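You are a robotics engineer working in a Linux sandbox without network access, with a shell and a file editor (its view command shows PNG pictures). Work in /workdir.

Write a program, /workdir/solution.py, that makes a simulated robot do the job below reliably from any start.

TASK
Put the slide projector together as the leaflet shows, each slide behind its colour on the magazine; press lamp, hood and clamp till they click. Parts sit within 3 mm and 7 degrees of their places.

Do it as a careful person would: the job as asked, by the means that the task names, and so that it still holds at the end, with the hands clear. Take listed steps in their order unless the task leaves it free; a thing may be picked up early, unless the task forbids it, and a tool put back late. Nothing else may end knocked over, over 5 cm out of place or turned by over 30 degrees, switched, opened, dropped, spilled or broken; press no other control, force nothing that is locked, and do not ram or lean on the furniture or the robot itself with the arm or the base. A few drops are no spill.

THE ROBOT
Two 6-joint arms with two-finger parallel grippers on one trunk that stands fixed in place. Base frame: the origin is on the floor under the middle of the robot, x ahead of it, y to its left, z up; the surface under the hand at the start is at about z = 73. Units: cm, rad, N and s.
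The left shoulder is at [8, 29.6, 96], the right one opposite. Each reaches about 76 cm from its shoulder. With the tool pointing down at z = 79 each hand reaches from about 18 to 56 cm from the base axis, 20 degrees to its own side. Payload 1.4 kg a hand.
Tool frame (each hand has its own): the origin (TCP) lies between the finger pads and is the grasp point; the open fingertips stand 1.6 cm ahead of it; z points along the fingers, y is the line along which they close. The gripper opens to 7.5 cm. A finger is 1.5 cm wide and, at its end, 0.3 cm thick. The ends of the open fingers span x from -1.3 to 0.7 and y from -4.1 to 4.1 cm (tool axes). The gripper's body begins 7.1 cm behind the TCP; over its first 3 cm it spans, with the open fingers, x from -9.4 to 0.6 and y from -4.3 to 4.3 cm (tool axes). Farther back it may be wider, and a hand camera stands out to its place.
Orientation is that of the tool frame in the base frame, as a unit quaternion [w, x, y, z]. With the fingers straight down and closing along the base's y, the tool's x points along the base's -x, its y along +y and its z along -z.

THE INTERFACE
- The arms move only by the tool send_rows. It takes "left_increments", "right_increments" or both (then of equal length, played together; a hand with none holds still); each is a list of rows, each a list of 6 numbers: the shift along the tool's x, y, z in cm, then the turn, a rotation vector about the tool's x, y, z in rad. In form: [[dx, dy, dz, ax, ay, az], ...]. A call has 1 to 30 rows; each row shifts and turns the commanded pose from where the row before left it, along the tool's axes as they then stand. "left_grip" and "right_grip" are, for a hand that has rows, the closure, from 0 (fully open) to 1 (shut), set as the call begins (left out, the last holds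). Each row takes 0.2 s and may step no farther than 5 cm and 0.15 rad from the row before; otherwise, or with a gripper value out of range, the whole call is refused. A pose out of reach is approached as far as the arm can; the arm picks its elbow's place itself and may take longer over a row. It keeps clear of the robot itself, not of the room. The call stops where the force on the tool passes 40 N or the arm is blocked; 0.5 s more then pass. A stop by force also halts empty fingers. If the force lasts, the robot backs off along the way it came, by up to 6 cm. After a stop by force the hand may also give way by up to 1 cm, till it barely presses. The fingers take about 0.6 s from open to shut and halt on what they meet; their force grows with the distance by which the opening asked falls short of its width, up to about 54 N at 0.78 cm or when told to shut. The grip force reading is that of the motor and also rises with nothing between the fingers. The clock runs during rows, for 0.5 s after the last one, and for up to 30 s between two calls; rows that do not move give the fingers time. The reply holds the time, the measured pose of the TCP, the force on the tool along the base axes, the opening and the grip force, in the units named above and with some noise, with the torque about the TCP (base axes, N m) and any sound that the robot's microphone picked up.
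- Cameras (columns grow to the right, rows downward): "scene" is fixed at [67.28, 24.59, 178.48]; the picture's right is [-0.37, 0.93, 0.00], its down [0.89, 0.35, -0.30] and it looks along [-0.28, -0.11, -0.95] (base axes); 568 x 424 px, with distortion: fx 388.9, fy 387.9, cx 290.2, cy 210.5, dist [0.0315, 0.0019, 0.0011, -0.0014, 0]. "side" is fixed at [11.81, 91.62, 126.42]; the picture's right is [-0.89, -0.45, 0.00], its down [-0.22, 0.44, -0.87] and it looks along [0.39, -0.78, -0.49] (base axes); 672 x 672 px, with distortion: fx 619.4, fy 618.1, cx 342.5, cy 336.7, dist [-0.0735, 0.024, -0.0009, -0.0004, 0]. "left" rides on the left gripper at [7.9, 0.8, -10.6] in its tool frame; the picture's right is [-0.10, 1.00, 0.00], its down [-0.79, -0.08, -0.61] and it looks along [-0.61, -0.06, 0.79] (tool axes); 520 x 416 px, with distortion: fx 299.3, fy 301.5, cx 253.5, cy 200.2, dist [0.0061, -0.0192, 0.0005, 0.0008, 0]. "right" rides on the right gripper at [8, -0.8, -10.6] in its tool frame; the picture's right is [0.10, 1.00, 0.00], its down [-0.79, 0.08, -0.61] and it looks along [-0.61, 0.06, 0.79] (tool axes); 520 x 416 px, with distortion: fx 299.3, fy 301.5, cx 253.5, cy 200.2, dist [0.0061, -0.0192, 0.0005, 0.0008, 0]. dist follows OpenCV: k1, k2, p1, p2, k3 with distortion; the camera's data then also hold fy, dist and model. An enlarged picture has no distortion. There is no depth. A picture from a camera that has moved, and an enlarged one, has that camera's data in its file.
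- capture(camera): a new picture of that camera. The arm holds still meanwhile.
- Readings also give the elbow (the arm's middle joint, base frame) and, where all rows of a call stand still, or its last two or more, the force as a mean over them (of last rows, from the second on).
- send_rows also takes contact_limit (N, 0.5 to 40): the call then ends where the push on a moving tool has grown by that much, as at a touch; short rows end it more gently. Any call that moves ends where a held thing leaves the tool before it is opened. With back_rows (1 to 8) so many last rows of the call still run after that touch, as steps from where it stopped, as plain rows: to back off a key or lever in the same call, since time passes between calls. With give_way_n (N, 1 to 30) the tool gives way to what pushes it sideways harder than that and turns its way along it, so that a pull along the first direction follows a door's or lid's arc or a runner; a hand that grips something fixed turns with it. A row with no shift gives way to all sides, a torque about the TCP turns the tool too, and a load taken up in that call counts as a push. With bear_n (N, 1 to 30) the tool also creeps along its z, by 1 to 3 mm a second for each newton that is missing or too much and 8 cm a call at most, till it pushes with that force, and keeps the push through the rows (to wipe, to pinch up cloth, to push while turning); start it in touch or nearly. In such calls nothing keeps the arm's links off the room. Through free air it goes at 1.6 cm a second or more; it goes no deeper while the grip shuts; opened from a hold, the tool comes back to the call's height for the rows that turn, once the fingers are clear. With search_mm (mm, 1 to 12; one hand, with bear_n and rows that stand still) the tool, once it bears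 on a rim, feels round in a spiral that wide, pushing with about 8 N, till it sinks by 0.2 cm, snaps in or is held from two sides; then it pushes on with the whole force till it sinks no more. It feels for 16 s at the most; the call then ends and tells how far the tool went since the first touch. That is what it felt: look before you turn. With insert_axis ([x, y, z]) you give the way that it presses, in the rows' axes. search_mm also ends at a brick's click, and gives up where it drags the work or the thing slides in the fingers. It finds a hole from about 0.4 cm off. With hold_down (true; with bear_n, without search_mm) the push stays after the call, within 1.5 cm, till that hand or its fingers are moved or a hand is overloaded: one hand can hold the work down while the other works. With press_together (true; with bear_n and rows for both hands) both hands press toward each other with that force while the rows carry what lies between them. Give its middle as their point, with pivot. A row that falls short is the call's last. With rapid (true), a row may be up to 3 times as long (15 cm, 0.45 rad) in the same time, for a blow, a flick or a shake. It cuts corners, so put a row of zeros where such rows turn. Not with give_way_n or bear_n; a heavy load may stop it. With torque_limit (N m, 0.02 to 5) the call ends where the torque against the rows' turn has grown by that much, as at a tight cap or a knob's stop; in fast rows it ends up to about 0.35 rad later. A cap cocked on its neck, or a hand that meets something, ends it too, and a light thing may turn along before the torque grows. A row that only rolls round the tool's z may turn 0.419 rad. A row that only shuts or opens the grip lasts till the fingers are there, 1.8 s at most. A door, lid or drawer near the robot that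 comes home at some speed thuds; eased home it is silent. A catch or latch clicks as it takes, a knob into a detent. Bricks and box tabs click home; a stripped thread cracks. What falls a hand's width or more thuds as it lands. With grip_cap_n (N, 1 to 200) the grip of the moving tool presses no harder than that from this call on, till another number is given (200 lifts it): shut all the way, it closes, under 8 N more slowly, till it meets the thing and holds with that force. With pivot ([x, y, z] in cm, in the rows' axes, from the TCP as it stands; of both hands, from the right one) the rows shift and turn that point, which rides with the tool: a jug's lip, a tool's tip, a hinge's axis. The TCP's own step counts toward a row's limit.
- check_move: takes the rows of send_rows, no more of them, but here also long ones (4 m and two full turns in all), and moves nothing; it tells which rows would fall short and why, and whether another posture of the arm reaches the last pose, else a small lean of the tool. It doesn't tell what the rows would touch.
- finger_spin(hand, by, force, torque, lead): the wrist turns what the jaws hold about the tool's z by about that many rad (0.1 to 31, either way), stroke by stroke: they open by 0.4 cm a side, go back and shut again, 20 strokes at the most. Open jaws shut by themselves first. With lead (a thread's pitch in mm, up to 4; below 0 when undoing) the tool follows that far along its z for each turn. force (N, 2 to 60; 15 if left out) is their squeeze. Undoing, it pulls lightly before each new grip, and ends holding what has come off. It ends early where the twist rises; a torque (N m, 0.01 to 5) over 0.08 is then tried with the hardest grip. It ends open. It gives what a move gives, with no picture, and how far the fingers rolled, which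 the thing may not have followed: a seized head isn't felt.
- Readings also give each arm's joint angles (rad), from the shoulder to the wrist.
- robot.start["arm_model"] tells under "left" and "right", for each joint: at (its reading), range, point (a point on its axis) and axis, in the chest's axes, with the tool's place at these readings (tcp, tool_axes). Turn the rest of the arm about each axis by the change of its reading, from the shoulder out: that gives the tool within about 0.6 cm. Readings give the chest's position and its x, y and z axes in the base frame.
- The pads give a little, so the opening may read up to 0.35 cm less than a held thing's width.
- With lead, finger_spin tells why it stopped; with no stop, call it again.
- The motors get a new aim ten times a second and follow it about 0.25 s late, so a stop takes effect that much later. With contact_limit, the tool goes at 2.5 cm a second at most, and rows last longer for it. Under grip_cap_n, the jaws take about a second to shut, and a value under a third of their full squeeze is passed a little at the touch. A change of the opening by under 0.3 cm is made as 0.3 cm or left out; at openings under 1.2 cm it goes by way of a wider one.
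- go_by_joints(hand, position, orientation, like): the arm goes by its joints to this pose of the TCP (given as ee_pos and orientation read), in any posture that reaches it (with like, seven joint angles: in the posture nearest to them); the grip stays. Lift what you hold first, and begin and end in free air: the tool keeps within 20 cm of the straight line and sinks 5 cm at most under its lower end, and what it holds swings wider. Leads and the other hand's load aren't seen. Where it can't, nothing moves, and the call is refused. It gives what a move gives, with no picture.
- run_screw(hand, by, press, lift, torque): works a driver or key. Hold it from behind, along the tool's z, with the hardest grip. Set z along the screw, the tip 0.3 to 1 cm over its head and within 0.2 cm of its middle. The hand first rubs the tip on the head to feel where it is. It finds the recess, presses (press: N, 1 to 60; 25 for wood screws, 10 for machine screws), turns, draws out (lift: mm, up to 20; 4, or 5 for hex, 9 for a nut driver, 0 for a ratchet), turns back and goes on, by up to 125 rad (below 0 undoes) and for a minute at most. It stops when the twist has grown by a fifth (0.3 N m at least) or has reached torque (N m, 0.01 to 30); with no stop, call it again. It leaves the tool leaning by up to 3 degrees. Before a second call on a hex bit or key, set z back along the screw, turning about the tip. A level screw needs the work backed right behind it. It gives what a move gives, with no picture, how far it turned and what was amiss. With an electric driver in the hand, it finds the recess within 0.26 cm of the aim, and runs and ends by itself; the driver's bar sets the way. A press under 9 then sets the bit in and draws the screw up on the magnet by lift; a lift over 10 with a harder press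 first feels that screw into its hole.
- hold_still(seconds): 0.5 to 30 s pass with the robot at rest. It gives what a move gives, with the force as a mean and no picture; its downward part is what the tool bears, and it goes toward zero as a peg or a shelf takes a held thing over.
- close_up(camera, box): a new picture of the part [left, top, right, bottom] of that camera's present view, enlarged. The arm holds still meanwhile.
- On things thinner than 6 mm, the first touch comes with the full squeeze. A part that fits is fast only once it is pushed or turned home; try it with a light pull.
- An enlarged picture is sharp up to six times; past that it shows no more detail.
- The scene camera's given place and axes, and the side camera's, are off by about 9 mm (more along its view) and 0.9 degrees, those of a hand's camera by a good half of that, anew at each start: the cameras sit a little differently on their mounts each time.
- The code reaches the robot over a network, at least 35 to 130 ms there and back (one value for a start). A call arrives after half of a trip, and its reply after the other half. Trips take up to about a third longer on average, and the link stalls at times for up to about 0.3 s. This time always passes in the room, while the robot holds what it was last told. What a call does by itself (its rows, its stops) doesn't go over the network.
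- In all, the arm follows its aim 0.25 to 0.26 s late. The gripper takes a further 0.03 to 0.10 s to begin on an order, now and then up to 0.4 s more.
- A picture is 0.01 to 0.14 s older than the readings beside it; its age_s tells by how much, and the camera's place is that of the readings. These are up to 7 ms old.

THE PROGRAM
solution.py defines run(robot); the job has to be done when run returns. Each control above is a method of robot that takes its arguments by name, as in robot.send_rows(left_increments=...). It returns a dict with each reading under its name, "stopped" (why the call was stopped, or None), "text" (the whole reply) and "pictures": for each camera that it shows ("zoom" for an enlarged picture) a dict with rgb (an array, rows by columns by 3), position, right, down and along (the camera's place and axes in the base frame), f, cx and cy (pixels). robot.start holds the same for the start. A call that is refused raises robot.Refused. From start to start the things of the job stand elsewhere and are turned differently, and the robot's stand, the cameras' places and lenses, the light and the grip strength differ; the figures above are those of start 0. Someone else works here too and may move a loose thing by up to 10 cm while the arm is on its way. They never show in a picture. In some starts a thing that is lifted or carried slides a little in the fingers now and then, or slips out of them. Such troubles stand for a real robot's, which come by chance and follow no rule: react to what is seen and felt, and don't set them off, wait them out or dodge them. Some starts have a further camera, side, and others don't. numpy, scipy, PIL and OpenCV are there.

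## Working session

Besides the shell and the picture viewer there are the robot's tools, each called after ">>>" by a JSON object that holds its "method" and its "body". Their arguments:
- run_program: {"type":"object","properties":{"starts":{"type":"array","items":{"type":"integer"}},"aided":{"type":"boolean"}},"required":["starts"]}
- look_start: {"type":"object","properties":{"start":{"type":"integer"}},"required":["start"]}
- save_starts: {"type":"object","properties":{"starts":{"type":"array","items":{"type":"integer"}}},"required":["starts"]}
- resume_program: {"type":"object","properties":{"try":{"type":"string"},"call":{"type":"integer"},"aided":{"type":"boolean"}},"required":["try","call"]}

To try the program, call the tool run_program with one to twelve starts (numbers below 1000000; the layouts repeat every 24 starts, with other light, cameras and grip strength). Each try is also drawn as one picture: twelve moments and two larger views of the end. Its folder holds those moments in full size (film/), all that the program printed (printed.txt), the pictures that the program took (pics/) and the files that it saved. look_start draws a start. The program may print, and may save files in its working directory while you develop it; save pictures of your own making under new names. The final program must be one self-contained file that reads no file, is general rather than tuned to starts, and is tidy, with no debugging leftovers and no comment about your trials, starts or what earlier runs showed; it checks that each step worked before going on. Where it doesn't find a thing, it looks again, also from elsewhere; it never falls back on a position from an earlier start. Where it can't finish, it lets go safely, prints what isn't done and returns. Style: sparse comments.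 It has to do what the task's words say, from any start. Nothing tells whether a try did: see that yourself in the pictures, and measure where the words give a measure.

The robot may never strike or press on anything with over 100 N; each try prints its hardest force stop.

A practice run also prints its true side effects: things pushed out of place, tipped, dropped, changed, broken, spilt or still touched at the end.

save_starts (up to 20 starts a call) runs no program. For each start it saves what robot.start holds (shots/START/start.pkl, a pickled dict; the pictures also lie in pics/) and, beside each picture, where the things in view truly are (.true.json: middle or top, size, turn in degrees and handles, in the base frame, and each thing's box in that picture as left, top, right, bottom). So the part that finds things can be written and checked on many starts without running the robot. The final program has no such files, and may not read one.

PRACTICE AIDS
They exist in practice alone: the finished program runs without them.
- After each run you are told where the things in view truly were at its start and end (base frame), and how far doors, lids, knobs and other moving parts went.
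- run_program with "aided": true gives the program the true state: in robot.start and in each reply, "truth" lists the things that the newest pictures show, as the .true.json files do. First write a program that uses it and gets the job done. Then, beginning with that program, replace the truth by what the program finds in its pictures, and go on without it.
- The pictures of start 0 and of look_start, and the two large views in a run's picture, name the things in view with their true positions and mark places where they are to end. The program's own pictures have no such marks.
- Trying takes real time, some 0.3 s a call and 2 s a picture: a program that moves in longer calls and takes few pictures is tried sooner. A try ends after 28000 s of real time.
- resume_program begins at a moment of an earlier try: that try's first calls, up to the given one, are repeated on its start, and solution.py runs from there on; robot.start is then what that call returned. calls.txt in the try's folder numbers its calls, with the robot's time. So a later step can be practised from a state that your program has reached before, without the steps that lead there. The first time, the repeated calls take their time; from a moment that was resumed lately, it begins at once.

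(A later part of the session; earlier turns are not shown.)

```bash
cd /workdir && cat src/see.py src/find.py
```

```text
import cv2
from numpy.lib.stride_tricks import sliding_window_view
from scipy.optimize import linear_sum_assignment

TONE = np.log(np.array(list(COLOURS.values())) + 25.0)
VAGUE = np.isin(list(COLOURS), ('unknown', 'glass', 'steel'))


def moved(T, delta):
    """T shifted by delta[:3] and turned about its own origin by delta[3:], both in the base's axes."""
    return frame(rot(delta[3:]) @ T[:3, :3], T[:3, 3] + delta[:3])


def sample(image, uv):
    flat = uv.reshape(-1, 2).astype(np.float32)
    flat = np.concatenate([flat, np.zeros((512 - len(flat) % 512, 2), np.float32)]).reshape(-1, 512, 2)
    out = cv2.remap(image, flat[..., 0], flat[..., 1], cv2.INTER_LINEAR, borderMode=cv2.BORDER_REPLICATE)
    return out.reshape(-1, *image.shape[2:])[:uv.size // 2].reshape(*uv.shape[:-1], *image.shape[2:])


class View:
    """An undistorted picture with the pose of its camera."""

    def __init__(self, picture, pose):
        self.rgb, self.pose = picture['rgb'], pose
        self.f, self.c = float(picture['f']), np.array([picture['cx'], picture['cy']], float)
        self.size = np.array(self.rgb.shape[1::-1])
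        self.log = np.log(cv2.GaussianBlur(self.rgb.astype(np.float32), (0, 0), 0.8) + 25)

    @property
    def eye(self):
        return self.pose[:3, 3]

    def depth(self, P):
        return (P - self.eye) @ self.pose[:3, 2]

    def project(self, P):
        Q = (P - self.eye) @ self.pose[:3, :3]
        return Q[..., :2] / np.maximum(Q[..., 2:], 1e-3) * self.f + self.c

    def rays(self, uv):
        return unit(np.concatenate([(uv - self.c) / self.f, np.ones(uv.shape[:-1] + (1,))], -1)) @ self.pose[:3, :3].T

    def on_level(self, uv, z):
        rays = self.rays(np.asarray(uv, float))
        return self.eye + rays * (z - self.eye[2]) / np.minimum(rays[..., 2:], -1e-3)

    def holds(self, uv, margin=3):
        return ((uv >= margin) & (uv <= self.size - 1 - margin)).all(-1)

    def slopes(self, cell):
        soft = cv2.GaussianBlur(self.log, (0, 0), 0.45 * cell)
        return [cv2.Sobel(soft, -1, x, 1 - x, scale=cell / 16) for x in (1, 0)]

    def cast(self, uv, scene):
        return cast(self.eye, self.rays(uv), scene)


class Edges:
    """Points along the edges of a model that a view should show, with the step in colour expected at each."""

    def __init__(self, view, model, T, others=(), spacing=6.0, limit=900, gap=1.5):
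        eye = apply(inv(T), view.eye)
        f1, f2 = ((eye - model.a) * model.n1).sum(1) > 0, ((eye - model.a) * model.n2).sum(1) > 0
        A, B = apply(T, model.a), apply(T, model.b)
        index = np.flatnonzero(((f1 != f2) | (model.crease & f1)) & (view.depth(A) > 1) & (view.depth(B) > 1))
        length = np.minimum(np.linalg.norm(view.project(A[index]) - view.project(B[index]), axis=1), 2000)
        ends = np.cumsum(length)
        at = np.arange(spacing / 2, ends[-1] if len(ends) else 0, spacing)
        k = np.searchsorted(ends, at)
        index, part = index[k], 1 - (ends[k] - at) / length[k]
        P = A[index] + (B - A)[index] * part[:, None]
        keep = np.flatnonzero(view.holds(view.project(P), 5))
        keep = keep[np.linspace(0, len(keep) - 1, min(len(keep), 2 * limit)).astype(int)]
        self.index, self.part, self.model = index[keep], part[keep], model
        P, uv, normal = self.place(view, T)
        n = len(P)
        reach, which, solid, paint, facing = [x.reshape(2, n, *x.shape[1:]) for x in view.cast(np.concatenate([uv - gap * normal, uv + gap * normal]), [(model, T), *others])]
        distance = np.linalg.norm(P - view.eye, axis=1)
        slack = 0.03 + 8 * gap * distance / view.f
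        own = (which == 0) & (solid == model.owner[self.index]) & (np.abs(reach - distance) < slack)
        seen = own.any(0) & (reach > distance - slack).all(0)
        tone = TONE[paint] + 0.22 * (facing[..., 2:] - 1)
        step = tone[1] - tone[0]
        size = np.linalg.norm(step, axis=1) / np.sqrt(3)
        vague = VAGUE[paint].any(0)
        same = (paint[0] == paint[1]) & ~vague
        seen &= ~(same & ((facing[0] * facing[1]).sum(1) > 0.9))
        self.weight = np.where(same, 0.4, np.where(vague, 0.7, 1.0))
        self.step = np.where((~vague & ~same & (size > 0.2))[:, None], step / (3 * size[:, None] ** 2 + 1e-9) ** 0.5, 0).astype(np.float32)
        self.paint, self.own = paint.T, own.T
        keep = np.flatnonzero(seen)
        self.select(keep[np.linspace(0, len(keep) - 1, min(len(keep), limit)).astype(int)])

    def select(self, keep):
        for name in ('index', 'part', 'weight', 'step', 'paint', 'own'):
            setattr(self, name, getattr(self, name)[keep])

    def place(self, view, T, model=None):
        model = model or self.model
        A, B = model.a[self.index], model.b[self.index]
        P = apply(T, A + (B - A) * self.part[:, None])
        uv = view.project(P)
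        t = view.project(P + 0.01 * unit(B - A) @ T[:3, :3].T) - uv
        return P, uv, unit(np.column_stack([-t[:, 1], t[:, 0]]) + 1e-12)

    def profiles(self, view, uv, normal, reach):
        """How much each place along the normals, out to reach pixels, looks like the expected edge (0 to 1)."""
        offsets = np.arange(-reach - 1, reach + 2)[None, :, None] * normal[:, None]
        along = 2.0 * np.column_stack([normal[:, 1], -normal[:, 0]])[:, None]
        left, middle, right = [sample(view.log, uv[:, None] + offsets + s * along) for s in (-1, 0, 1)]
        mean = (left + middle + right) / 3
        found = strength((mean[:, 2:] - mean[:, :-2]) / 2, (right - left)[:, 1:-1] / 4, self.step[:, None])
        return found * view.holds(uv[:, None] + offsets[:, 1:-1], 1)


def strength(across, along, step):
    """How much a slope of colour looks like an edge with the given step; a step of zero stands for any."""
    dot = lambda a, b: np.einsum('...c,...c->...', a, b)
    g = np.where(step.any(-1), dot(across, step), np.sqrt(dot(across, across))) - 0.6 * np.sqrt(dot(along, along)) - 0.004
    g = np.maximum(g, 0)
    return g / (g + 0.05)


def jacobian(view, P, normal, pivot):
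    """Pixels that the points move along the given picture directions for a small motion (shift, turn about pivot)."""
    Q = (P - view.eye) @ view.pose[:3, :3]
    g = np.column_stack([normal, -(normal * Q[:, :2]).sum(1) / Q[:, 2]]) * (view.f / Q[:, 2:]) @ view.pose[:3, :3].T
    return np.hstack([g, np.cross(P - pivot, g)])


def peaks(profile, count=3):
    """Sub-pixel places and heights of the highest peaks of each profile."""
    a, b, c = profile[:, :-2], profile[:, 1:-1], profile[:, 2:]
    height = np.where((b >= a) & (b > c), b, 0)
    place = np.arange(b.shape[1]) - (b.shape[1] - 1) / 2 + np.clip(0.5 * (a - c) / np.minimum(a - 2 * b + c, -1e-6), -0.5, 0.5)
    best = np.argsort(-height, 1)[:, :count]
    return np.take_along_axis(place, best, 1), np.take_along_axis(height, best, 1)


def nearest(place, height, predicted, width):
    match = height * np.exp(-0.5 * ((place - predicted[:, None]) / width) ** 2)
    k = match.argmax(1)[:, None]
    return np.take_along_axis(place, k, 1)[:, 0], np.take_along_axis(match, k, 1)[:, 0]


def spread(shift_cm, turn_deg):
    """A diagonal covariance from standard deviations of position and of rotation."""
    return np.diag(np.concatenate([np.broadcast_to(shift_cm, 3), np.radians(np.broadcast_to(turn_deg, 3))]) ** 2)


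def draw_from(cov, count):
    values, vectors = np.linalg.eigh(cov)
    return np.random.default_rng(1).standard_normal((count, 6)) * np.sqrt(np.maximum(values, 0)) @ vectors.T


def guesses(view, edges, T, cov, count=6):
    """Likely motions of a model: turns and scales drawn from cov, each tried at every shift in the picture."""
    some = np.linspace(0, len(edges.index) - 1, min(len(edges.index), 160)).astype(int)
    P, uv, normal = [x[some] for x in edges.place(view, T)]
    J = np.stack([jacobian(view, P, np.tile(e, (len(P), 1)), T[:3, 3]) for e in np.eye(2)], 1)
    mean = J.mean(0)
    across = mean @ cov @ mean.T
    gain = cov @ mean.T @ np.linalg.inv(across)
    rest = draw_from(cov - gain @ mean @ cov, 120) * np.linspace(0, 1.3, 120)[:, None] ** 0.5
    warp = np.einsum('nij,rj->rni', J, rest)
    sigma = np.sqrt(across.diagonal().max())
    cell = float(np.clip(max(sigma / 14, np.sqrt((warp ** 2).mean()) / 2.5), 2, 7))
    half, margin = int(min(2.8 * sigma, 220) / cell) + 1, int(min(np.abs(warp).max() / cell + 1, 12))
    warp = np.clip(np.rint(warp / cell).astype(int), -margin, margin) + margin
    grid = cell * np.stack(np.meshgrid(*[np.arange(-half - margin, half + margin + 1)] * 2), -1).astype(np.float32)
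    slopes = view.slopes(cell)
    score = np.zeros((len(rest), 2 * half + 1, 2 * half + 1), np.float32)
    for i, k in enumerate(some):
        at = (uv[i] + grid @ (J[i] @ gain).T).astype(np.float32)
        gx, gy = [cv2.remap(g, at, None, cv2.INTER_NEAREST) for g in slopes]
        nx, ny = normal[i].astype(np.float32)
        response = strength(nx * gx + ny * gy, ny * gx - nx * gy, edges.step[k])
        response = cv2.GaussianBlur(response, (3, 3), 0.7) - 0.7 * cv2.blur(response, (9, 9))
        score += sliding_window_view(response * float(edges.weight[k]), score.shape[1:])[warp[:, i, 1], warp[:, i, 0]]
    shifts = grid[margin:-margin, margin:-margin]
    top = score.max(0) - 0.004 * edges.weight[some].sum() * ((shifts @ np.linalg.inv(across)) * shifts).sum(-1)
    rows, columns = np.nonzero(top == cv2.dilate(top, np.ones((3, 3))))
    order = np.argsort(-top[rows, columns])[:count]
    return [gain @ shifts[r, c] + rest[score[:, r, c].argmax()] for r, c in zip(rows[order], columns[order])], cell


class Fit:
    """A pose, the share of its edges that the picture bears out, and what the picture alone tells about it."""

    def __init__(self, pose, support=0.0, count=0, info=np.zeros((6, 6)), pull=np.zeros(6), cost=0.0):
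        self.pose, self.support, self.count, self.info, self.pull, self.cost = pose, support, count, info, pull, cost
        self.merit, self.colour = support - 0.004 * cost, 0.0
        self.good = count >= 25 and support > 0.39 + 6 / count and cost < 30
        self.fair = self.good or (count >= 25 and support > 0.31 + 5 / count and cost < 8)


def difference(T, start):
    return np.concatenate([T[:3, 3] - start[:3, 3], rotvec(T[:3, :3] @ start[:3, :3].T)])


def settle(view, edges, now, T, prior, width):
    """One robust step from the pose now toward the nearest edges, narrowing as it goes."""
    P, uv, normal = edges.place(view, now)
    J, offset, delta = jacobian(view, P, normal, now[:3, 3]), difference(now, T), np.zeros(6)
    place, height = peaks(edges.profiles(view, uv, normal, int(2.5 * width) + 1), 4)
    weight = edges.weight * min(0.5, 60 / edges.weight.sum())
    for width in np.geomspace(width, 1.0, 7):
        found, trust = nearest(place, height, J @ delta, width)
        w = weight * trust / width
        info = (J.T * w) @ J
        delta = np.linalg.solve(info + prior, (J.T * w) @ found - prior @ offset)
    support = edges.weight @ nearest(place, height, J @ delta, 1.3)[1] / edges.weight.sum()
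    pull = prior @ (offset + delta)
    return Fit(moved(now, delta), support, len(J), info, pull, pull @ (offset + delta))


def fit(view, model, T, cov, others=(), riders=(), start=None, spacing=4.0):
    """Pose of a model from its edges in a view, given a guess T and that guess's covariance."""
    prior, start = np.linalg.inv(cov), T if start is None else start
    edges_at = lambda P: Edges(view, model, P, [*others, *((m, P @ local) for m, local in riders)], spacing)
    edges = edges_at(start)
    if len(edges.index) < 12:
        return Fit(T)
    deltas, cell = guesses(view, edges, start, cov)
    found = [settle(view, edges, moved(start, delta), T, prior, 1.3 * cell) for delta in [np.zeros(6), *deltas]]
    found = sorted(found, key=lambda f: -f.merit)[:3]
    best = max((settle(view, edges, f.pose, T, prior, 3.0) for f in found), key=lambda f: f.merit)
    for _ in range(3):
        edges, before = edges_at(best.pose), best.pose
        if len(edges.index) < 12:
            return Fit(T)
        best = settle(view, edges, before, T, prior, 2.2)
        if np.abs(edges.place(view, best.pose)[1] - edges.place(view, before)[1]).max() < 1.0:
            break
    return best


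def stitch(wide, tiles):
    """One picture made of enlarged parts of a fixed camera's view, with the plain picture filling the gaps."""
    f, size = tiles[0]['f'], np.array(tiles[0]['rgb'].shape[1::-1])
    centres = np.array([[t['cx'], t['cy']] for t in tiles])
    c = centres.max(0)
    shape = tuple((c - centres.min(0) + size).astype(int).tolist())
    own = np.array([[wide['f'], 0, wide['cx']], [0, wide.get('fy', wide['f']), wide['cy']], [0, 0, 1]])
    maps = cv2.initUndistortRectifyMap(own, np.array(wide.get('dist', np.zeros(5))), None, np.array([[f, 0, c[0]], [0, f, c[1]], [0, 0, 1]]), shape, cv2.CV_32FC1)
    rgb = cv2.remap(wide['rgb'], *maps, cv2.INTER_LINEAR, borderMode=cv2.BORDER_REPLICATE)
    plain = rgb.copy()
    for tile, centre in zip(tiles, centres):
        k = f / tile['f']
        A = np.column_stack([k * np.eye(2), c - k * centre])
        same = cv2.warpAffine(plain, A, tuple(size.tolist()), flags=cv2.WARP_INVERSE_MAP, borderMode=cv2.BORDER_REPLICATE)
        gain = np.median((same[::4, ::4] + 0.5) / (tile['rgb'][::4, ::4] + 0.5), axis=(0, 1))
        cv2.warpAffine(np.clip(tile['rgb'] * gain, 0, 255).astype(np.uint8), A, shape, rgb, cv2.INTER_LINEAR, cv2.BORDER_TRANSPARENT)
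    return dict(rgb=rgb, f=f, cx=c[0], cy=c[1])


def shades(rgb):
    """Lightness and two hue coordinates of colours."""
    x = np.log(np.asarray(rgb, np.float32) + 10)
    return np.stack([x.mean(-1), x[..., 0] - x[..., 1], x[..., 2] - x[..., 1]], -1)


SHADES = shades(list(COLOURS.values()))
VIVID = ('brass', 'scarlet', 'filter', 'red', 'orange', 'yellow', 'green', 'blue', 'purple')
PALE = ('china', 'cream', 'bulb', 'paper', 'white')
SHADOW_TINT = np.array([0.1, -0.15], np.float32)
HUE_WIDTHS = {'dark': 0.1, 'wood': 0.05, 'steel': 0.05, 'bulb': 0.05, 'white': 0.05, 'paper': 0.05}


def likeness(seen, name):
    """How well colours (as shades) agree with a paint, from 0 to 1, allowing for shadow."""
    shade = SHADES[PAINTS[name]]
    d, hue = seen - shade, shade[1:]
    off = d[..., 1:] - ((0.05, -0.04) if name == 'dark' else np.clip(-d[..., :1], 0, 0.6) * SHADOW_TINT * (name not in ('table', 'wood')))
    off = off + np.clip(-(off @ hue) / (hue @ hue), -0.1, 0.3 if name in VIVID else 0.2)[..., None] * hue
    width = 0.07 if name in VIVID else HUE_WIDTHS.get(name, 0.03)
    light = np.where(d[..., 0] > 0, d[..., 0] / (0.25 if name == 'dark' else 0.45), d[..., 0] / (0.45 if name in PALE else 0.7))
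    return np.exp(-0.5 * ((off ** 2).sum(-1) / width ** 2 + light ** 4))


def headings(ways, step=12):
    """Each way of resting (axis and angle of its tilt, and the turn that repeats it) at every heading."""
    return [rot(EZ, np.radians(a)) @ rot(axis, np.radians(tilt)) for axis, tilt, period in ways for a in np.arange(0, period, step)]


PLATE_RESTS = headings([(EY, 0, 180), (EY, 90, 90), (EY, 45, 360)])
RESTS = {
    'projector': headings([(EY, 0, 360)]), 'board': headings([(EY, 0, 180)]),
    'leaflet': [rot(EZ, a) for a in np.radians(np.arange(-24, 25, 6))],
    'hood': headings([(EY, 0, 360), (EX, 90, 360), (EX, -90, 360)]), 'magazine': headings([(EY, 0, 360), (EX, 90, 360), (EX, -90, 360)]),
    'lens': headings([(EY, 0, 360), (EY, 25, 360), (EY, -25, 360), (EY, 90, 1), (EY, -90, 1)]),
    'clamp': headings([(EY, 90, 360), (EY, 0, 180), (EY, 180, 180), (EX, 90, 360)]), 'lamp': headings([(EY, 90, 360), (EY, 0, 1)]),
    'mirror': headings([(EY, 0, 360), (EY, 90, 90), (EY, -90, 90)]),
    'condenser': PLATE_RESTS, 'filter': PLATE_RESTS, **{c: headings([(EY, 0, 180), (EY, 90, 180), (EY, 45, 360)]) for c in LABELS}}


class Survey:
    """Finds things in a view by their colours, with the table's green as the measure of the light."""

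    def __init__(self, view):
        self.view = view
        seen = shades(cv2.GaussianBlur(view.rgb.astype(np.float32), (0, 0), 0.7))
        few, table = seen[::5, ::5].reshape(-1, 3), SHADES[PAINTS['table']]
        green = few[(few[:, 1] < 0.5 * table[1]) & (few[:, 2] - few[:, 1] < 0.3)]
        self.seen = seen + table - (np.median(green, 0) if len(green) > 200 else table)
        self.matches, self.evidences = {}, {}
        self.ground = np.maximum(self.match('table'), self.match('wood'))
        self.taken = np.zeros(seen.shape[:2], np.uint8)
        self.rays = view.rays(np.stack(np.meshgrid(*[np.linspace(0.5, n - 1.5, n // 2) for n in view.size]), -1))
        bare = cv2.morphologyEx(np.uint8(self.match('table') > 0.4), cv2.MORPH_OPEN, np.ones((5, 5)))
        count, labels, stats, _ = cv2.connectedComponentsWithStats(bare)
        large = 1 + np.flatnonzero(stats[1:, cv2.CC_STAT_AREA] > 0.02 * stats[1:, cv2.CC_STAT_AREA].max(initial=0))
        self.outline = cv2.convexHull(cv2.findNonZero(np.uint8(np.isin(labels, large))))[:, 0] if count > 1 else np.zeros((1, 2), np.int32)
        self.table = cv2.fillConvexPoly(np.zeros_like(self.taken), self.outline, 1)

    def match(self, name):
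        if name not in self.matches:
            self.matches[name] = likeness(self.seen, name)
        return self.matches[name]

    def evidence(self, paint):
        """For each pixel, from -1 to 1: how much it speaks for this paint against the bare table or a tray."""
        if paint not in self.evidences:
            name = list(COLOURS)[paint]
            match, ground, other = self.match(name), self.ground, 0.3
            if name in ('wood', 'beige', 'paper'):
                ground, other = np.maximum(self.match('table'), self.match('wood') - match), 0.3 * (name == 'beige')
            found = match * (1 - ground) - (1 - match) * (other + (1 - other) * ground) * (0.5 if name == 'steel' else 1)
            self.evidences[paint] = found if name in VIVID else np.where(self.table, found, np.float32(0 if name == 'paper' else -0.4))
        return self.evidences[paint]

    def take(self, model, T, but=-1):
        """Sets aside what a known thing covers, but for one of its solids."""
        _, which, solid, _, _ = cast(self.view.eye, self.rays.reshape(-1, 3), [(model, T)])
        covered = np.uint8((which == 0) & (solid != but)).reshape(self.rays.shape[:2])
        self.taken |= cv2.dilate(cv2.resize(covered, self.taken.shape[::-1], interpolation=cv2.INTER_NEAREST), np.ones((3, 3)))

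    def agreement(self, model, T, others=()):
        """Mean evidence over what the view shows of a model."""
        view, uv = self.view, self.view.project(apply(T, model.points))
        lo, hi = np.clip(uv.min(0), 0, view.size - 1).astype(int), np.clip(uv.max(0), 0, view.size - 1).astype(int)
        step = 1 + int(np.sqrt((hi - lo).prod()) / 70)
        uv = np.mgrid[lo[0]:hi[0] + 1:step, lo[1]:hi[1] + 1:step].reshape(2, -1).T
        _, which, _, paint, _ = view.cast(uv, [(model, T), *others])
        own = (which == 0) & (paint > PAINTS['glass'])
        total = sum(self.evidence(k)[uv[own & (paint == k), 1], uv[own & (paint == k), 0]].sum() for k in np.unique(paint[own]))
        return total / max(own.sum(), 10)

    def sites(self, model, radius, count, allowed):
        """Places where the model's paints gather, on a picture shrunk to some pixels per radius."""
        k = min(1.0, 10 / radius)
        shrink = lambda image: cv2.resize(np.float32(image), None, fx=k, fy=k, interpolation=cv2.INTER_AREA)
        free, heat = 1 - shrink(self.taken), 0
        for paint, share in model.shares.items():
            near = cv2.GaussianBlur(shrink(np.maximum(self.evidence(paint), 0)) * free, (0, 0), 0.45 * radius * k)
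            heat = heat + np.sqrt(share * np.maximum(near, 0))
        rows, columns = np.nonzero((heat == cv2.dilate(heat, np.ones((7, 7)))) & (heat > 0.08))
        uv = (np.column_stack([columns, rows])[np.argsort(-heat[rows, columns])] + 0.5) / k
        return [p for p in uv if allowed(self.view.on_level(p, TOP))][:count]

    def placings(self, kind, level, allowed, count):
        """Rough poses from matching the painted outline of each way of resting around the likely sites."""
        view, model = self.view, MODELS[kind]
        radius = model.radius * view.f / np.linalg.norm(view.on_level(view.size / 2, TOP) - view.eye)
        k = min(1.0, 24 / radius)
        maps = {paint: cv2.resize(np.float32(np.where(self.taken, -0.1, self.evidence(paint))), None, fx=k, fy=k, interpolation=cv2.INTER_AREA)
                for paint in model.shares}
        tries = []
        for n, site in enumerate(self.sites(model, radius, count, allowed)):
            base = level(view.on_level(site, TOP + 1))
            half = int(1.1 * k * model.radius * view.f / view.depth(view.on_level(site, base + model.radius / 2))) + 1
            reach, middle = int(0.8 * half), np.rint((site + 0.5) * k - 0.5)
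            grid = (np.stack(np.meshgrid(*[np.arange(-half, half + 1)] * 2), -1) + middle + 0.5) / k - 0.5
            corner = np.float32(np.column_stack([np.eye(2), half + reach - middle]))
            crops = {paint: cv2.warpAffine(image, corner, (2 * (half + reach) + 1,) * 2, flags=cv2.INTER_NEAREST) for paint, image in maps.items()}
            for R in RESTS[kind]:
                height = base - ((model.points - model.centre) @ R[2]).min()
                place = lambda uv: frame(R, view.on_level(uv, height) - R @ model.centre)
                paints = view.cast(grid.reshape(-1, 2), [(model, place(grid[half, half]))])[3].reshape(grid.shape[:2])
                score = sum(cv2.matchTemplate(crops[paint], np.float32(paints == paint), cv2.TM_CCORR) for paint in crops)
                _, top, _, at = cv2.minMaxLoc(score)
                tries.append((top, n, place(grid[half, half] + (np.array(at) - reach) / k)))
        chosen, marks = [], model.points[::3]
        for top, n, T in sorted(tries, key=lambda t: -t[0]):
            like = any(np.abs(apply(T, marks) - apply(other, marks)).max() < 0.45 * model.radius for _, other in chosen)
            if top > 0 and not like and sum(m == n for m, _ in chosen) < 3:
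                chosen.append((n, T))
        return [T for _, T in chosen[:3 * count]]

    def check(self, kind, T, cov, scene):
        result = fit(self.view, MODELS[kind], T, cov, scene, spacing=2.5)
        result.colour = self.agreement(MODELS[kind], result.pose, scene)
        result.merit = (result.merit + 0.5 * result.colour) * result.count / (result.count + 20)
        return result

    def find(self, kind, scene, level=lambda P: TOP, allowed=lambda P: True, count=3):
        """The best fit among the likely places of a thing."""
        model, found = MODELS[kind], [Fit(np.eye(4))]
        for T in self.placings(kind, level, allowed, count):
            lever, (height, tilt) = carry(apply(T, model.centre), T[:3, 3]), (0.3, 5) if model.radius < 10 else (1.0, 0.7)
            found.append(self.check(kind, T, lever @ spread([0.2 + 0.04 * model.radius] * 2 + [height], [tilt, tilt, 7]) @ lever.T, scene))
        return max(found, key=lambda f: f.merit)
```

```bash
cd /workdir && cat src/models.py && cat build.sh all24.sh t2.py ov.py && sed -n 1,158p src/shape.py
```

```text
COLOURS = {
    'unknown': (100, 100, 100), 'glass': (100, 100, 100), 'table': (62, 78, 66), 'wood': (134, 110, 75),
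    'deck': (93, 97, 97), 'dark': (47, 47, 45), 'finger': (56, 55, 52), 'china': (178, 174, 157),
    'cream': (151, 146, 125), 'beige': (129, 116, 87), 'steel': (134, 133, 123), 'brass': (133, 105, 44),
    'bulb': (141, 138, 124), 'scarlet': (133, 63, 54), 'filter': (70, 109, 74), 'paper': (194, 188, 168),
    'red': (143, 64, 53), 'orange': (174, 105, 57), 'yellow': (175, 149, 61), 'green': (70, 105, 68),
    'blue': (59, 78, 115), 'purple': (89, 64, 105), 'white': (172, 168, 154)}
PAINTS = {name: k for k, name in enumerate(COLOURS)}
LABELS = ('red', 'orange', 'yellow', 'green', 'blue', 'purple', 'white')
SIGNS = (-1, 1)
DECK, AXIS_Y, AXIS_Z, BOARD = 3.0, 4.0, 6.3, 0.8
SLOTS = {'mirror': (-11.0, 0.38), 'rear': (-5.0, 0.48), 'filter': (-2.8, 0.28), 'front': (-0.6, 0.48)}
SOCKET_X, HOOD_X, GATE_X, CRADLE_X, WELL = -8.1, -5.7, 2.6, 8.4, (1.0, -4.8)
OPTICS_HOLDERS = ((-7.5, 0.38), (-2.5, 0.48), (2.5, 0.48), (7.5, 0.28))
SLIDE_HOLDERS = tuple((3.0 * k, 0.23) for k in range(-3, 4))
SLIDE_SLOTS = 1.5 * np.arange(-3, 4)
HOLDER_Y, RING, LENS_REST, LENS_OFFSET = -10.5, (5.0, -0.5), (-4.55, 9.52), 0.58


def slot(x, y, half, foot, top, paint, cut):
    out = []
    for s in SIGNS:
        inner = y + s * 2.58
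        out.append(bevelled(x - half - 0.26, x + half + 0.26, inner, inner + s * 0.26, foot, top, 0.2, (0, 0, cut, 0), paint))
        out += [bevelled(x + t * half, x + t * (half + 0.26), y + s * 2.15, inner, foot, top, 0.2, (cut, 0, 0, 0), paint) for t in SIGNS]
    return out


def cradle(x, y, foot, bed, top, paint):
    out = [box(x + t * 1.28, x + t * 2.11, y - 1.96, y + 1.96, foot, bed, paint) for t in SIGNS]
    return out + [bevelled(x + t * 1.28, x + t * 2.11, y + s * 1.96, y + s * 2.71, foot, top, 0.22, (0.19, 0.19, 0.17, 0), paint)
                  for s in SIGNS for t in SIGNS]


def fence(x, y, a, b, top, paint):
    out = [bevelled(x + s * a, x + s * (a + 0.4), y - b - 0.4, y + b + 0.4, DECK, top, 0.24, (0.22, 0, 0, 0), paint) for s in SIGNS]
    return out + [bevelled(x - a, x + a, y + s * b, y + s * (b + 0.4), DECK, top, 0.24, (0, 0, 0.22, 0), paint) for s in SIGNS]


def disc(radius, level, paint, axis=2, centre=(0, 0), height=0.01):
    return lathe([(level, radius), (level + height, radius)], paint, axis, centre)


def projector_model():
    y = AXIS_Y
    out = [rounded(-13.5, 13.5, -8.8, 8.8, 0, DECK, 1.2, 0.25, 'deck', steps=6)]
    for x, half in SLOTS.values():
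        out += [box(x - half, x + half, y - 2.58, y + 2.58, DECK, 3.8, 'dark'), *slot(x, y, half, DECK, 5.8, 'dark', 0.11)]
    out += [disc(1.41, DECK, 'china', 2, (SOCKET_X, y), 1.4), disc(0.95, 4.4, 'glass', 2, (SOCKET_X, y))]
    for y0, y1, z0, z1 in ((-3.2, 3.2, DECK, 4.5), (-3.2, 3.2, 8.1, 9.6), (-3.2, -1.8, 4.5, 8.1), (1.8, 3.2, 4.5, 8.1)):
        out.append(rounded(GATE_X - 0.4, GATE_X + 0.4, y + y0, y + y1, z0, z1, 0.12, 0.12, 'dark'))
    out += cradle(CRADLE_X, y, DECK, 4.4, 6.5, 'deck')
    out += [box(CRADLE_X - 1.28, CRADLE_X + 1.28, y + s * 1.96, y + s * 2.71, DECK, 5.3, 'deck') for s in SIGNS]
    out += fence(HOOD_X, y, 6.67, 3.77, 3.6, 'deck') + fence(*WELL, 5.72, 2.9, 3.7, 'dark')
    return Model(out + [disc(0.22, DECK, 'steel', 2, (s * 12.4, v), 0.05) for s in SIGNS for v in (-7.7, -1.43)])


def magazine_model():
    a, b, inner_a, inner_b, floor = 5.66, 2.835, 5.34, 2.535, 0.375
    out = [box(-inner_a, inner_a, -inner_b, inner_b, 0, floor, 'beige')]
    for s in SIGNS:
        out.append(box(s * inner_a, s * a, -b, b, 0, 2.6, 'beige'))
        out.append(bevelled(-inner_a, inner_a, s * inner_b, s * b, 0, 2.6, 0.15, (0, 0, 0.13, 0), 'beige'))
        for k in range(8):
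            x0, x1 = max(1.5 * (k - 4) + 0.2, -inner_a), min(1.5 * (k - 3) - 0.2, inner_a)
            out.append(bevelled(x0, x1, s * 1.93, s * inner_b, floor, 2.57, 0.22, (0.22 * (k > 0), 0.22 * (k < 7), 0, 0), 'beige'))
    out.append(rounded(a - 0.2, a + 1.53, -0.98, 0.98, 1.36, 2.34, 0.15, 0.15, 'dark'))
    return Model(out + [box(x - 0.6, x + 0.6, -b - 0.01, -b, 0.89, 2.3, 'unknown') for x in SLIDE_SLOTS])


def lens_model():
    return Model([disc(2.145, -3.85, 'dark', 0, height=1.1), disc(1.91, -2.75, 'steel', 0, height=4.41),
                  disc(2.15, 1.66, 'dark', 0, height=2.19), disc(2.2, 2.46, 'scarlet', 0, height=0.29)])


def hood_model():
    vents = [box(x - 0.114, x + 0.114, s * 3.7, s * 3.71, 2.27, 5.2, 'dark') for s in SIGNS for x in -5.1 + 0.705 * np.arange(9)]
    return Model([box(-6.6, 6.6, -3.7, 3.7, 0, 6.72, 'cream'), rounded(-4.78, 2.98, -1.45, 1.45, 6.72, 8.45, 0.17, 0.17, 'dark', foot=False),
                  disc(1.9, 6.6, 'glass', 0, (0, 3.3)), *vents])


def lamp_model():
    return Model([lathe([(0, 0.68), (0.08, 0.76), (1.62, 0.76)], 'brass'),
                  lathe([(1.62, 0.79), (2.03, 1.1), (4.94, 1.1)], 'bulb', edges='outline'),
                  lathe([(4.94, 1.1), (5.25, 1.1), (5.68, 0.88), (6.0, 0.55)], 'dark', edges='outline'), disc(1.102, 4.94, 'dark')])


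def clamp_model():
    legs = [bevelled(-1.23, 1.23, s * 1.99, s * 2.69, 3.13, 0, 0.3, (0.18, 0.18, 0.2, 0), 'scarlet') for s in SIGNS]
    return Model([rounded(-1.23, 1.23, -2.69, 2.69, 3.13, 3.77, 0.04, 0.12, 'scarlet', foot=False), *legs])


def plate_model(half, paint, *windows):
    return Model([box(-half, half, -2.5, 2.5, -2.5, 2.5, paint), *windows])


def tray_model(holders):
    out = [prism(rectangle(-10.74, 10.74, -15, 15, 1.0, 6), 0, BOARD, 'wood')]
    for x, half in holders:
        out += slot(x, HOLDER_Y, half, BOARD, 2.15, 'wood', 0.01)
    if holders is OPTICS_HOLDERS:
        return Model(out + [disc(1.45, BOARD, 'wood', 2, RING, 1.3), disc(0.95, 2.1, 'glass', 2, RING)])
    return Model(out + (cradle(*LENS_REST, BOARD, 1.4, 3.3, 'wood') if holders else []))


FINGER = ((1.41, -0.51, -0.03, 0.26), (-1.09, -2.94, 0.1, 0.69), (-2.82, -4.33, 0.19, 1.36), (-4.32, -6.23, 0.27, 2.2), (-6.3, -9.4, 0.37, 2.4))


@lru_cache(64)
def finger_model(opening):
    out = [box(-9.4, 0.75, -max(opening / 2 + 2.4, 4.3), max(opening / 2 + 2.4, 4.3), -10, -6.2, 'finger', 'none'),
           lathe([(-30, 4.2), (-10, 3.6)], 'finger', 2, (-4.4, 0), 'none'), box(-1, 10.2, -2, 2, -14, -11, 'finger', 'none')]
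    for s in SIGNS:
        rings = [[(x, s * (opening / 2 + y), z) for x, y in ((0.69, inner), (back, inner), (back, outer), (0.69, outer))] for z, back, inner, outer in FINGER]
        out += [Solid(rings[k:k + 2], 'finger', 'outline' if k < 3 else 'none') for k in range(4)]
    return Model(out)


BULGE = lathe([(-0.75, 0.3), (-0.64, 1.2), (-0.4, 1.9), (0.4, 1.9), (0.64, 1.2), (0.75, 0.3)], 'glass', 0)
BEAM = Model([box(8, 16.4, -50, 50, 79, 86.5, 'unknown', 'none')])
MODELS = {
    'projector': projector_model(), 'magazine': magazine_model(), 'lens': lens_model(), 'hood': hood_model(),
    'lamp': lamp_model(), 'clamp': clamp_model(), 'condenser': plate_model(0.39, 'dark', BULGE),
    'mirror': plate_model(0.3, 'steel', disc(2.06, -0.31, 'dark', 0), disc(2.06, 0.3, 'glass', 0)),
    'filter': plate_model(0.2, 'filter', disc(2.06, -0.21, 'glass', 0, height=0.42)),
    'board': tray_model(()), 'optics tray': tray_model(OPTICS_HOLDERS), 'slide tray': tray_model(SLIDE_HOLDERS),
    'leaflet': Model([prism(np.array([[0, 0], [15.3, 0], [15.2, 26.7]]), -21.1, 21.1, 'paper', 1)]),
    **{c: plate_model(0.15, c, box(-0.16, 0.16, -1.75, 1.75, -1.16, 1.16, 'glass')) for c in LABELS}}
#!/bin/bash
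# build.sh [dev|final] [extra file]
cd /workdir
cat src/kin.py src/shape.py src/models.py src/see.py src/find.py src/world.py src/plan.py src/act.py src/job.py > build.py
[ "$1" != final ] && cat src/debug.py $2 >> build.py
python -c "import ast;ast.parse(open('/workdir/build.py').read())" && cp build.py solution.py && wc -l solution.py
export OMP_NUM_THREADS=1 OPENBLAS_NUM_THREADS=1
python $1 $(seq 0 11) > v/o1.txt 2>&1 & python $1 $(seq 12 23) > v/o2.txt 2>&1; wait; cat v/o1.txt v/o2.txt
from lib import *
import time
NAMES={'slide projector':'projector','slide magazine':'magazine','lamp mirror':'mirror','heat filter':'filter'}
def tname(t): n=t['name']; return NAMES.get(n) or (n.split()[0] if n.endswith(' slide') else n.split()[-1])
CEN={'projector':[0,0,4.8],'magazine':[.76,0,1.3],'lamp':[0,0,3],'hood':[0,0,4.3]}
if __name__=='__main__':
  cams,trays=pickle.load(open('cams.pkl','rb'))
  for s in map(int,sys.argv[1:]):
    t=time.time(); v=mosaic(s); S=Survey(v); W=World(startof(s)); assert np.allclose(W.overhead.pose,v.pose,atol=.02); RES={}; oa=W.adopt; W.adopt=lambda v,c,n,r:(RES.update({n:r}),oa(v,c,n,r))[1]; W.take_stock(S); F=W.things; t=time.time()-t
    for n,f in F.items(): r=RES.get(n,Fit(0,1)); f.merit,f.support,f.colour=r.merit,r.support,r.colour
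    C=cams[s]@inv(v.pose); assert np.allclose(v.pose,W.overhead.pose); line=''; tr=truth(s)
    for n,f in F.items():
        if n=='leaflet': continue
        if n in('clamp',) or 'tray' in n: 
            if 'tray' in n:
                d=np.abs(difference(C@f.pose,trays['left' if 'opt' in n else 'right'][s])).max()
                if d<.8: continue
                line+=' BAD'
            line+=f' {n[:4]} {f.merit:.2f}'; continue
        c=apply(C@f.pose,CEN.get(n,[0,0,0])); d=min(np.linalg.norm(c-x['centre']) for x in tr if tname(x)==f.kind)
        if d>.9 or f.merit<.45: line+=f' {n}[{d:.1f}] {f.support:.2f}/{f.colour:.2f}'
    miss=[n for n in ['projector','leaflet','slide tray','optics tray','mirror','filter','hood','magazine','lens','clamp','lamp','condenser 1','condenser 2',*LABELS] if n not in F]
    print(s,line,'MISS' if miss else '',*miss,f'{t:.0f}s')
    sc=[(f.model,f.pose) for n,f in F.items()]
    im=draw(v,sc,[],s=1,gamma=.85,spacing=2); uv=v.project(np.array([f.pose[:3,3] for n,f in F.items()])); lo=np.maximum(uv.min(0)-110,0).astype(int); hi=(uv.max(0)+110).astype(int)
    cv2.imwrite(f'v/det{s}.png',im[lo[1]:hi[1],lo[0]:hi[0]])
    pickle.dump(({n:C@f.pose for n,f in F.items()},apply(C,v.on_level(S.outline,TOP))),open(f'v/det{s}.pkl','wb'))
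# ov.py RUN cols n... : overlays of believed poses on the pictures taken at calls n  ->  v/a.png
from lib import *
def allviews(run):
    V={}
    with open(run+'/views.pkl','rb') as f:
        while True:
            try: x=pickle.load(f); V[x[0]]=x[1:]
            except EOFError: return V
def picsof(run):
    L=loadlog(run); files=sorted(glob.glob(run+'/pics/*_zoom.json')); key={}
    for f in files:
        d=json.load(open(f)); key[(round(d['cx'],1),round(d['cy'],1),*np.round(d['position'],1))]=f[:-5]
    out={}
    for i,(n,a,r) in enumerate(L):
        if n=='close_up':
            d=r['pictures']['zoom']; k=(round(float(d['cx']),1),round(float(d['cy']),1),*np.round(d['position'],1))
            if k in key: out[i]=key[k]
    return out
if __name__=='__main__':
    run=sys.argv[1]; V=allviews(run); P=picsof(run); ims=[]; S=float(os.environ.get('S',1.2))
    for n in map(int,sys.argv[3:]):
        if n not in P: print('no pic',n); continue
        pose,things,arms=V[n]; view=View(loadpic(P[n]),pose)
        items=[(MODELS[k.rstrip(' 12')],T) for k,T in things.items() if k!='leaflet']
        if os.environ.get('RAW'): items=[]
        ims.append(draw(view,items,[(finger_model(round(o,2)),T) for T,o in arms],S,flip=True,spacing=4,label=str(n)))
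    cv2.imwrite('v/a.png',tile(ims,int(sys.argv[2])))


NEAR, BUNCH = 2.5, 12


def bunched(P):
    """An order of points in which each run of BUNCH lies close together."""
    if len(P) <= BUNCH:
        return np.arange(len(P))
    halves = np.split(np.argsort(P[:, np.ptp(P, axis=0).argmax()], kind='stable'), [-(-len(P) // (2 * BUNCH)) * BUNCH])
    return np.concatenate([k[bunched(P[k])] for k in halves])


class Solid:
    """A convex body lofted through rings of points. Edges: 'all', 'outline' (rounded bodies) or 'none'."""

    def __init__(self, rings, paint, edges='all'):
        V = np.array(rings, float)
        m, n = V.shape[:2]
        N = np.roll(V, -1, 1)
        normals = np.concatenate([np.cross(N[1:] - V[:-1], V[1:] - N[:-1]).reshape(-1, 3), np.cross(V[[0, -1]], N[[0, -1]]).sum(1)])
        points = np.concatenate([V[:-1].reshape(-1, 3), V[[0, -1], 0]])
        self.points = V.reshape(-1, 3)
        normals = unit(normals)
        normals *= np.sign(((points - self.points.mean(0)) * normals).sum(1))[:, None]
        self.normals, self.offsets = normals, (normals @ self.points.T).max(1)
        side = np.arange((m - 1) * n).reshape(m - 1, n)
        faces = np.vstack([np.full(n, side.size), side, np.full(n, side.size + 1)])
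        self.a = np.concatenate([self.points, V[:-1].reshape(-1, 3)])
        self.b = np.concatenate([N.reshape(-1, 3), V[1:].reshape(-1, 3)])
        self.n1 = normals[np.concatenate([faces[:-1].ravel(), side.ravel()])]
        self.n2 = normals[np.concatenate([faces[1:].ravel(), np.roll(side, 1, 1).ravel()])]
        self.crease = ((self.n1 * self.n2).sum(1) < 0.88) & (edges == 'all')
        self.paint, self.drawn = paint, edges != 'none'
        self.slanted = (np.abs(normals).max(1) < 0.99).any() and np.ptp(self.points, axis=0).min() > 0.5 and n in (3, 24)


def lift(outline, z, axis=2):
    ring = np.column_stack([outline, np.full(len(outline), z)])
    return ring[:, [[2, 0, 1], [0, 2, 1], [0, 1, 2]][axis]]


def rectangle(x0, x1, y0, y1, radius=0.0, steps=4):
    (x0, x1), (y0, y1) = sorted((x0, x1)), sorted((y0, y1))
    if not radius:
        return np.array([[x1, y1], [x0, y1], [x0, y0], [x1, y0]])
    a = np.linspace(0, np.pi / 2, steps)
    corners = rectangle(x0 + radius, x1 - radius, y0 + radius, y1 - radius)
    return np.vstack([c + radius * np.column_stack([np.cos(a + k * np.pi / 2), np.sin(a + k * np.pi / 2)]) for k, c in enumerate(corners)])


def circle(radius, centre=(0, 0), n=24):
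    a = np.arange(n) * 2 * np.pi / n
    return radius * np.column_stack([np.cos(a), np.sin(a)]) + centre


def prism(outline, lo, hi, paint, axis=2, edges='all'):
    return Solid([lift(outline, lo, axis), lift(outline, hi, axis)], paint, edges)


def box(x0, x1, y0, y1, z0, z1, paint, edges='all'):
    return prism(rectangle(x0, x1, y0, y1), z0, z1, paint, 2, edges)


def bevelled(x0, x1, y0, y1, z0, z1, depth, cuts, paint):
    """A box whose end at z1 is drawn in by cuts = (at x0, at x1, at y0, at y1) over the last depth."""
    sx, sy, sz = np.sign([x1 - x0, y1 - y0, z1 - z0])
    foot, top = rectangle(x0, x1, y0, y1), rectangle(x0 + sx * cuts[0], x1 - sx * cuts[1], y0 + sy * cuts[2], y1 - sy * cuts[3])
    return Solid([lift(foot, z0), lift(foot, z1 - sz * depth), lift(top, z1)], paint)


def rounded(x0, x1, y0, y1, z0, z1, corner, fillet, paint, foot=True, steps=3):
    a = np.linspace(0, np.pi / 2, 3)
    levels = [(z0 + fillet * (1 - np.cos(t)), fillet * (1 - np.sin(t))) for t in a] if foot else [(z0, 0)]
    levels += [(z1 - fillet * (1 - np.sin(t)), fillet * (1 - np.cos(t))) for t in a]
    return Solid([lift(rectangle(x0 + d, x1 - d, y0 + d, y1 - d, max(corner - d, 0.02), steps), z) for z, d in levels], paint, 'outline')


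def lathe(profile, paint, axis=2, centre=(0, 0), edges='all'):
    return Solid([lift(circle(r, centre), z, axis) for z, r in profile], paint, edges)


class Model:
    def __init__(self, solids):
        self.solids = solids
        drawn = [(k, s) for k, s in enumerate(solids) if s.drawn] or [(0, solids[0])]
        for name in ('a', 'b', 'n1', 'n2', 'crease'):
            setattr(self, name, np.concatenate([getattr(s, name) for _, s in drawn]))
        self.owner = np.concatenate([np.full(len(s.a), k) for k, s in drawn])
        self.low = np.array([s.points.min(0) for s in solids])
        self.high = np.array([s.points.max(0) for s in solids])
        self.points = np.concatenate([s.points for s in solids])
        self.corners = np.array(list(product(*zip(self.low.min(0), self.high.max(0)))))
        self.centre = self.corners.mean(0)
        self.radius = np.linalg.norm(self.points - self.centre, axis=1).max()
        size = self.high - self.low
        area = np.bincount([PAINTS[s.paint] for s in solids], (size * np.roll(size, 1, 1)).sum(1))
        self.shares = {k: a / area.sum() for k, a in enumerate(area) if a and k > PAINTS['glass']}
        self.field = None

    def distance(self, P):
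        """Distance of points from the body, up to NEAR, read from a grid that is made at first use."""
        cell, corner = max(0.06, self.radius / 170), self.low.min(0) - NEAR
        if self.field is None:
            self.field = np.full(((self.high.max(0) + NEAR - corner) / cell + 1).astype(int), NEAR, np.float16)
            for s, low, high in zip(self.solids, self.low, self.high):
                lo, hi = ((low - NEAR - corner) / cell + 1e-6).astype(int), ((high + NEAR - corner) / cell + 1 - 1e-6).astype(int)
                X = np.ix_(*[np.float32(c + cell * np.arange(a, b)) for c, a, b in zip(corner, lo, hi)])
                d = np.sqrt(sum(np.maximum(np.maximum(float(a) - x, x - float(b)), 0) ** 2 for x, a, b in zip(X, low, high)))
                for n, offset in zip(s.normals.tolist(), s.offsets.tolist()) if s.slanted else ():
                    d = np.maximum(d, n[0] * X[0] + n[1] * X[1] + (n[2] * X[2] - offset))
                part = self.field[lo[0]:hi[0], lo[1]:hi[1], lo[2]:hi[2]]
                part[:] = np.minimum(part, d)
        i, j, k = np.moveaxis(((P - corner) / cell + 0.5).astype(np.int32), -1, 0)
        return self.field.ravel()[np.ravel_multi_index((i, j, k), self.field.shape, mode='clip')].astype(np.float32)

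    @lru_cache(None)
    def skin(self, spacing):
        """Points along the edges and across the faces of the body."""
        out = []
        for s, low, high in zip(self.solids, self.low, self.high):
            grid = np.stack(np.meshgrid(*[np.linspace(a, b, int((b - a) / spacing) + 2) for a, b in zip(low, high)]), -1).reshape(-1, 3)
            depth = (grid @ s.normals.T - s.offsets).max(1)
            steps = np.linspace(0, 1, int((high - low).max() / spacing) + 2)[:, None, None]
            out += [grid[np.abs(depth) < 0.05], (s.a + steps * (s.b - s.a)).reshape(-1, 3)]
        out = np.concatenate(out)
        out = out[np.unique(np.rint(out / (0.8 * spacing)), axis=0, return_index=True)[1]]
        return out[bunched(out)]


def cast(origin, rays, scene):
    """First hits of unit rays on a list of (model, pose) before the table: range, model, solid, paint and normal."""
    n = len(rays)
    reach, normal = np.full(n, 1e4), np.tile(EZ, (n, 1))
    which, solid, paint = np.full(n, -1), np.full(n, -1), np.where(rays[:, 2] < -0.2, PAINTS['table'], 0)
    for k, (model, T) in enumerate(scene):
        o, D = (origin - T[:3, 3]) @ T[:3, :3], rays @ T[:3, :3]
        c = model.centre - o
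        near = np.flatnonzero(c @ c - (D @ c) ** 2 < model.radius ** 2)
        if not len(near):
            continue
        slope = (1 / (D[near] + 1e-9)).astype(np.float32)
        enter, leave = -np.inf, np.inf
        for i in range(3):
            t0 = (model.low[:, i] - o[i] - 1e-3).astype(np.float32)[:, None] * slope[:, i]
            t1 = (model.high[:, i] - o[i] + 1e-3).astype(np.float32)[:, None] * slope[:, i]
            enter, leave = np.maximum(enter, np.minimum(t0, t1)), np.minimum(leave, np.maximum(t0, t1))
        inside = (enter < leave) & (leave > 0) & (enter < reach[near])
        for j in np.flatnonzero(inside.any(1)):
            s, i = model.solids[j], near[inside[j]]
            along = D[i] @ s.normals.T + 1e-12
            t = (s.offsets - s.normals @ o) / along
            front = np.where(along < 0, t, -np.inf)
            face, first = front.argmax(1), front.max(1)
            hit = (first < np.where(along > 0, t, np.inf).min(1)) & (first > 0) & (first < reach[i] - 1e-4)
            i = i[hit]
            reach[i], which[i], solid[i], paint[i], normal[i] = first[hit], k, j, PAINTS[s.paint], s.normals[face[hit]] @ T[:3, :3].T
    return reach, which, solid, paint, normal
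```

```bash
cd /workdir
./build.sh && cat layout.txt | head -30
```

```text
2392 solution.py
--- 0 [31.15, 24.35, 96.03] [32.1, -9.13, 95.99] [0.01, -0.01, 96.01] ['scene', 'right', 'left', 'side'] [ 67.28  24.59 178.48] 388.9 (424, 568, 3) 299.3 (416, 520, 3)
    slide projector [50.6, 14.5, 77.8] [27.0, 17.6, 9.6] -94.0 0 
    lamp mirror [39.3, 53.4, 76.3] [0.6, 5.0, 5.0] -93.0 0 
    condenser [49.9, 51.7, 76.3] [1.5, 5.0, 5.0] 49.0 0 
    heat filter [38.6, 38.4, 76.3] [0.4, 5.0, 5.0] -93.0 0 
    condenser [44.2, 51.8, 76.3] [1.5, 5.0, 5.0] 1.0 0 
    projection lens [57.4, -8.5, 76.3] [7.7, 4.4, 4.4] -91.0 1 
    slide magazine [47.4, -12.6, 75.1] [12.8, 5.7, 2.6] -91.0 0 
    green slide [37.4, -12.2, 76.3] [0.3, 5.0, 5.0] -91.0 0 
    red slide [37.5, -3.2, 76.3] [0.3, 5.0, 5.0] -91.0 0 
    white slide [37.3, -21.2, 76.3] [0.3, 5.0, 5.0] -91.0 0 
    blue slide [37.4, -15.2, 76.3] [0.3, 5.0, 5.0] -91.0 0 
    yellow slide [37.5, -9.2, 76.3] [0.3, 5.0, 5.0] -91.0 0 
    purple slide [37.4, -18.2, 76.3] [0.3, 5.0, 5.0] -91.0 0 
    orange slide [37.5, -6.2, 76.3] [0.3, 5.0, 5.0] -91.0 0 
    projector lamp [61.5, 29.6, 74.1] [2.2, 2.2, 6.0] 106.0 90 
    lamp hood [58.4, 47.9, 78.1] [13.2, 7.4, 8.6] -93.0 0 
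--- 1 [30.92, 12.84, 96.06] [27.17, -44.64, 101.18] [0.0, 0.0, 95.99] ['scene', 'right', 'left', 'side'] [ 15.1   34.52 182.22] 450.1 (424, 568, 3) 299.3 (416, 520, 3)
    slide projector [49.2, 12.1, 77.8] [27.0, 17.6, 9.6] -98.0 0 
    lamp mirror [37.9, 47.2, 76.3] [0.6, 5.0, 5.0] -89.0 0 
    condenser [46.8, 39.5, 76.3] [1.5, 5.0, 5.0] 70.0 0 
    heat filter [38.2, 32.2, 76.3] [0.4, 5.0, 5.0] -89.0 0 
    condenser [48.4, 54.8, 73.7] [1.5, 5.0, 5.0] -66.0 91 
    projection lens [58.3, -3.9, 75.2] [7.7, 4.4, 4.4] -157.0 76 
    slide magazine [49.0, -18.3, 75.1] [12.8, 5.7, 2.6] -90.0 0 
    green slide [39.0, -18.0, 76.3] [0.3, 5.0, 5.0] -90.0 0 
    red slide [39.0, -9.0, 76.3] [0.3, 5.0, 5.0] -90.0 0 
    white slide [39.0, -27.0, 76.3] [0.3, 5.0, 5.0] -90.0 0 
    blue slide [39.0, -21.0, 76.3] [0.3, 5.0, 5.0] -90.0 0 
    yellow slide [39.0, -15.0, 76.3] [0.3, 5.0, 5.0] -90.0 0 
```

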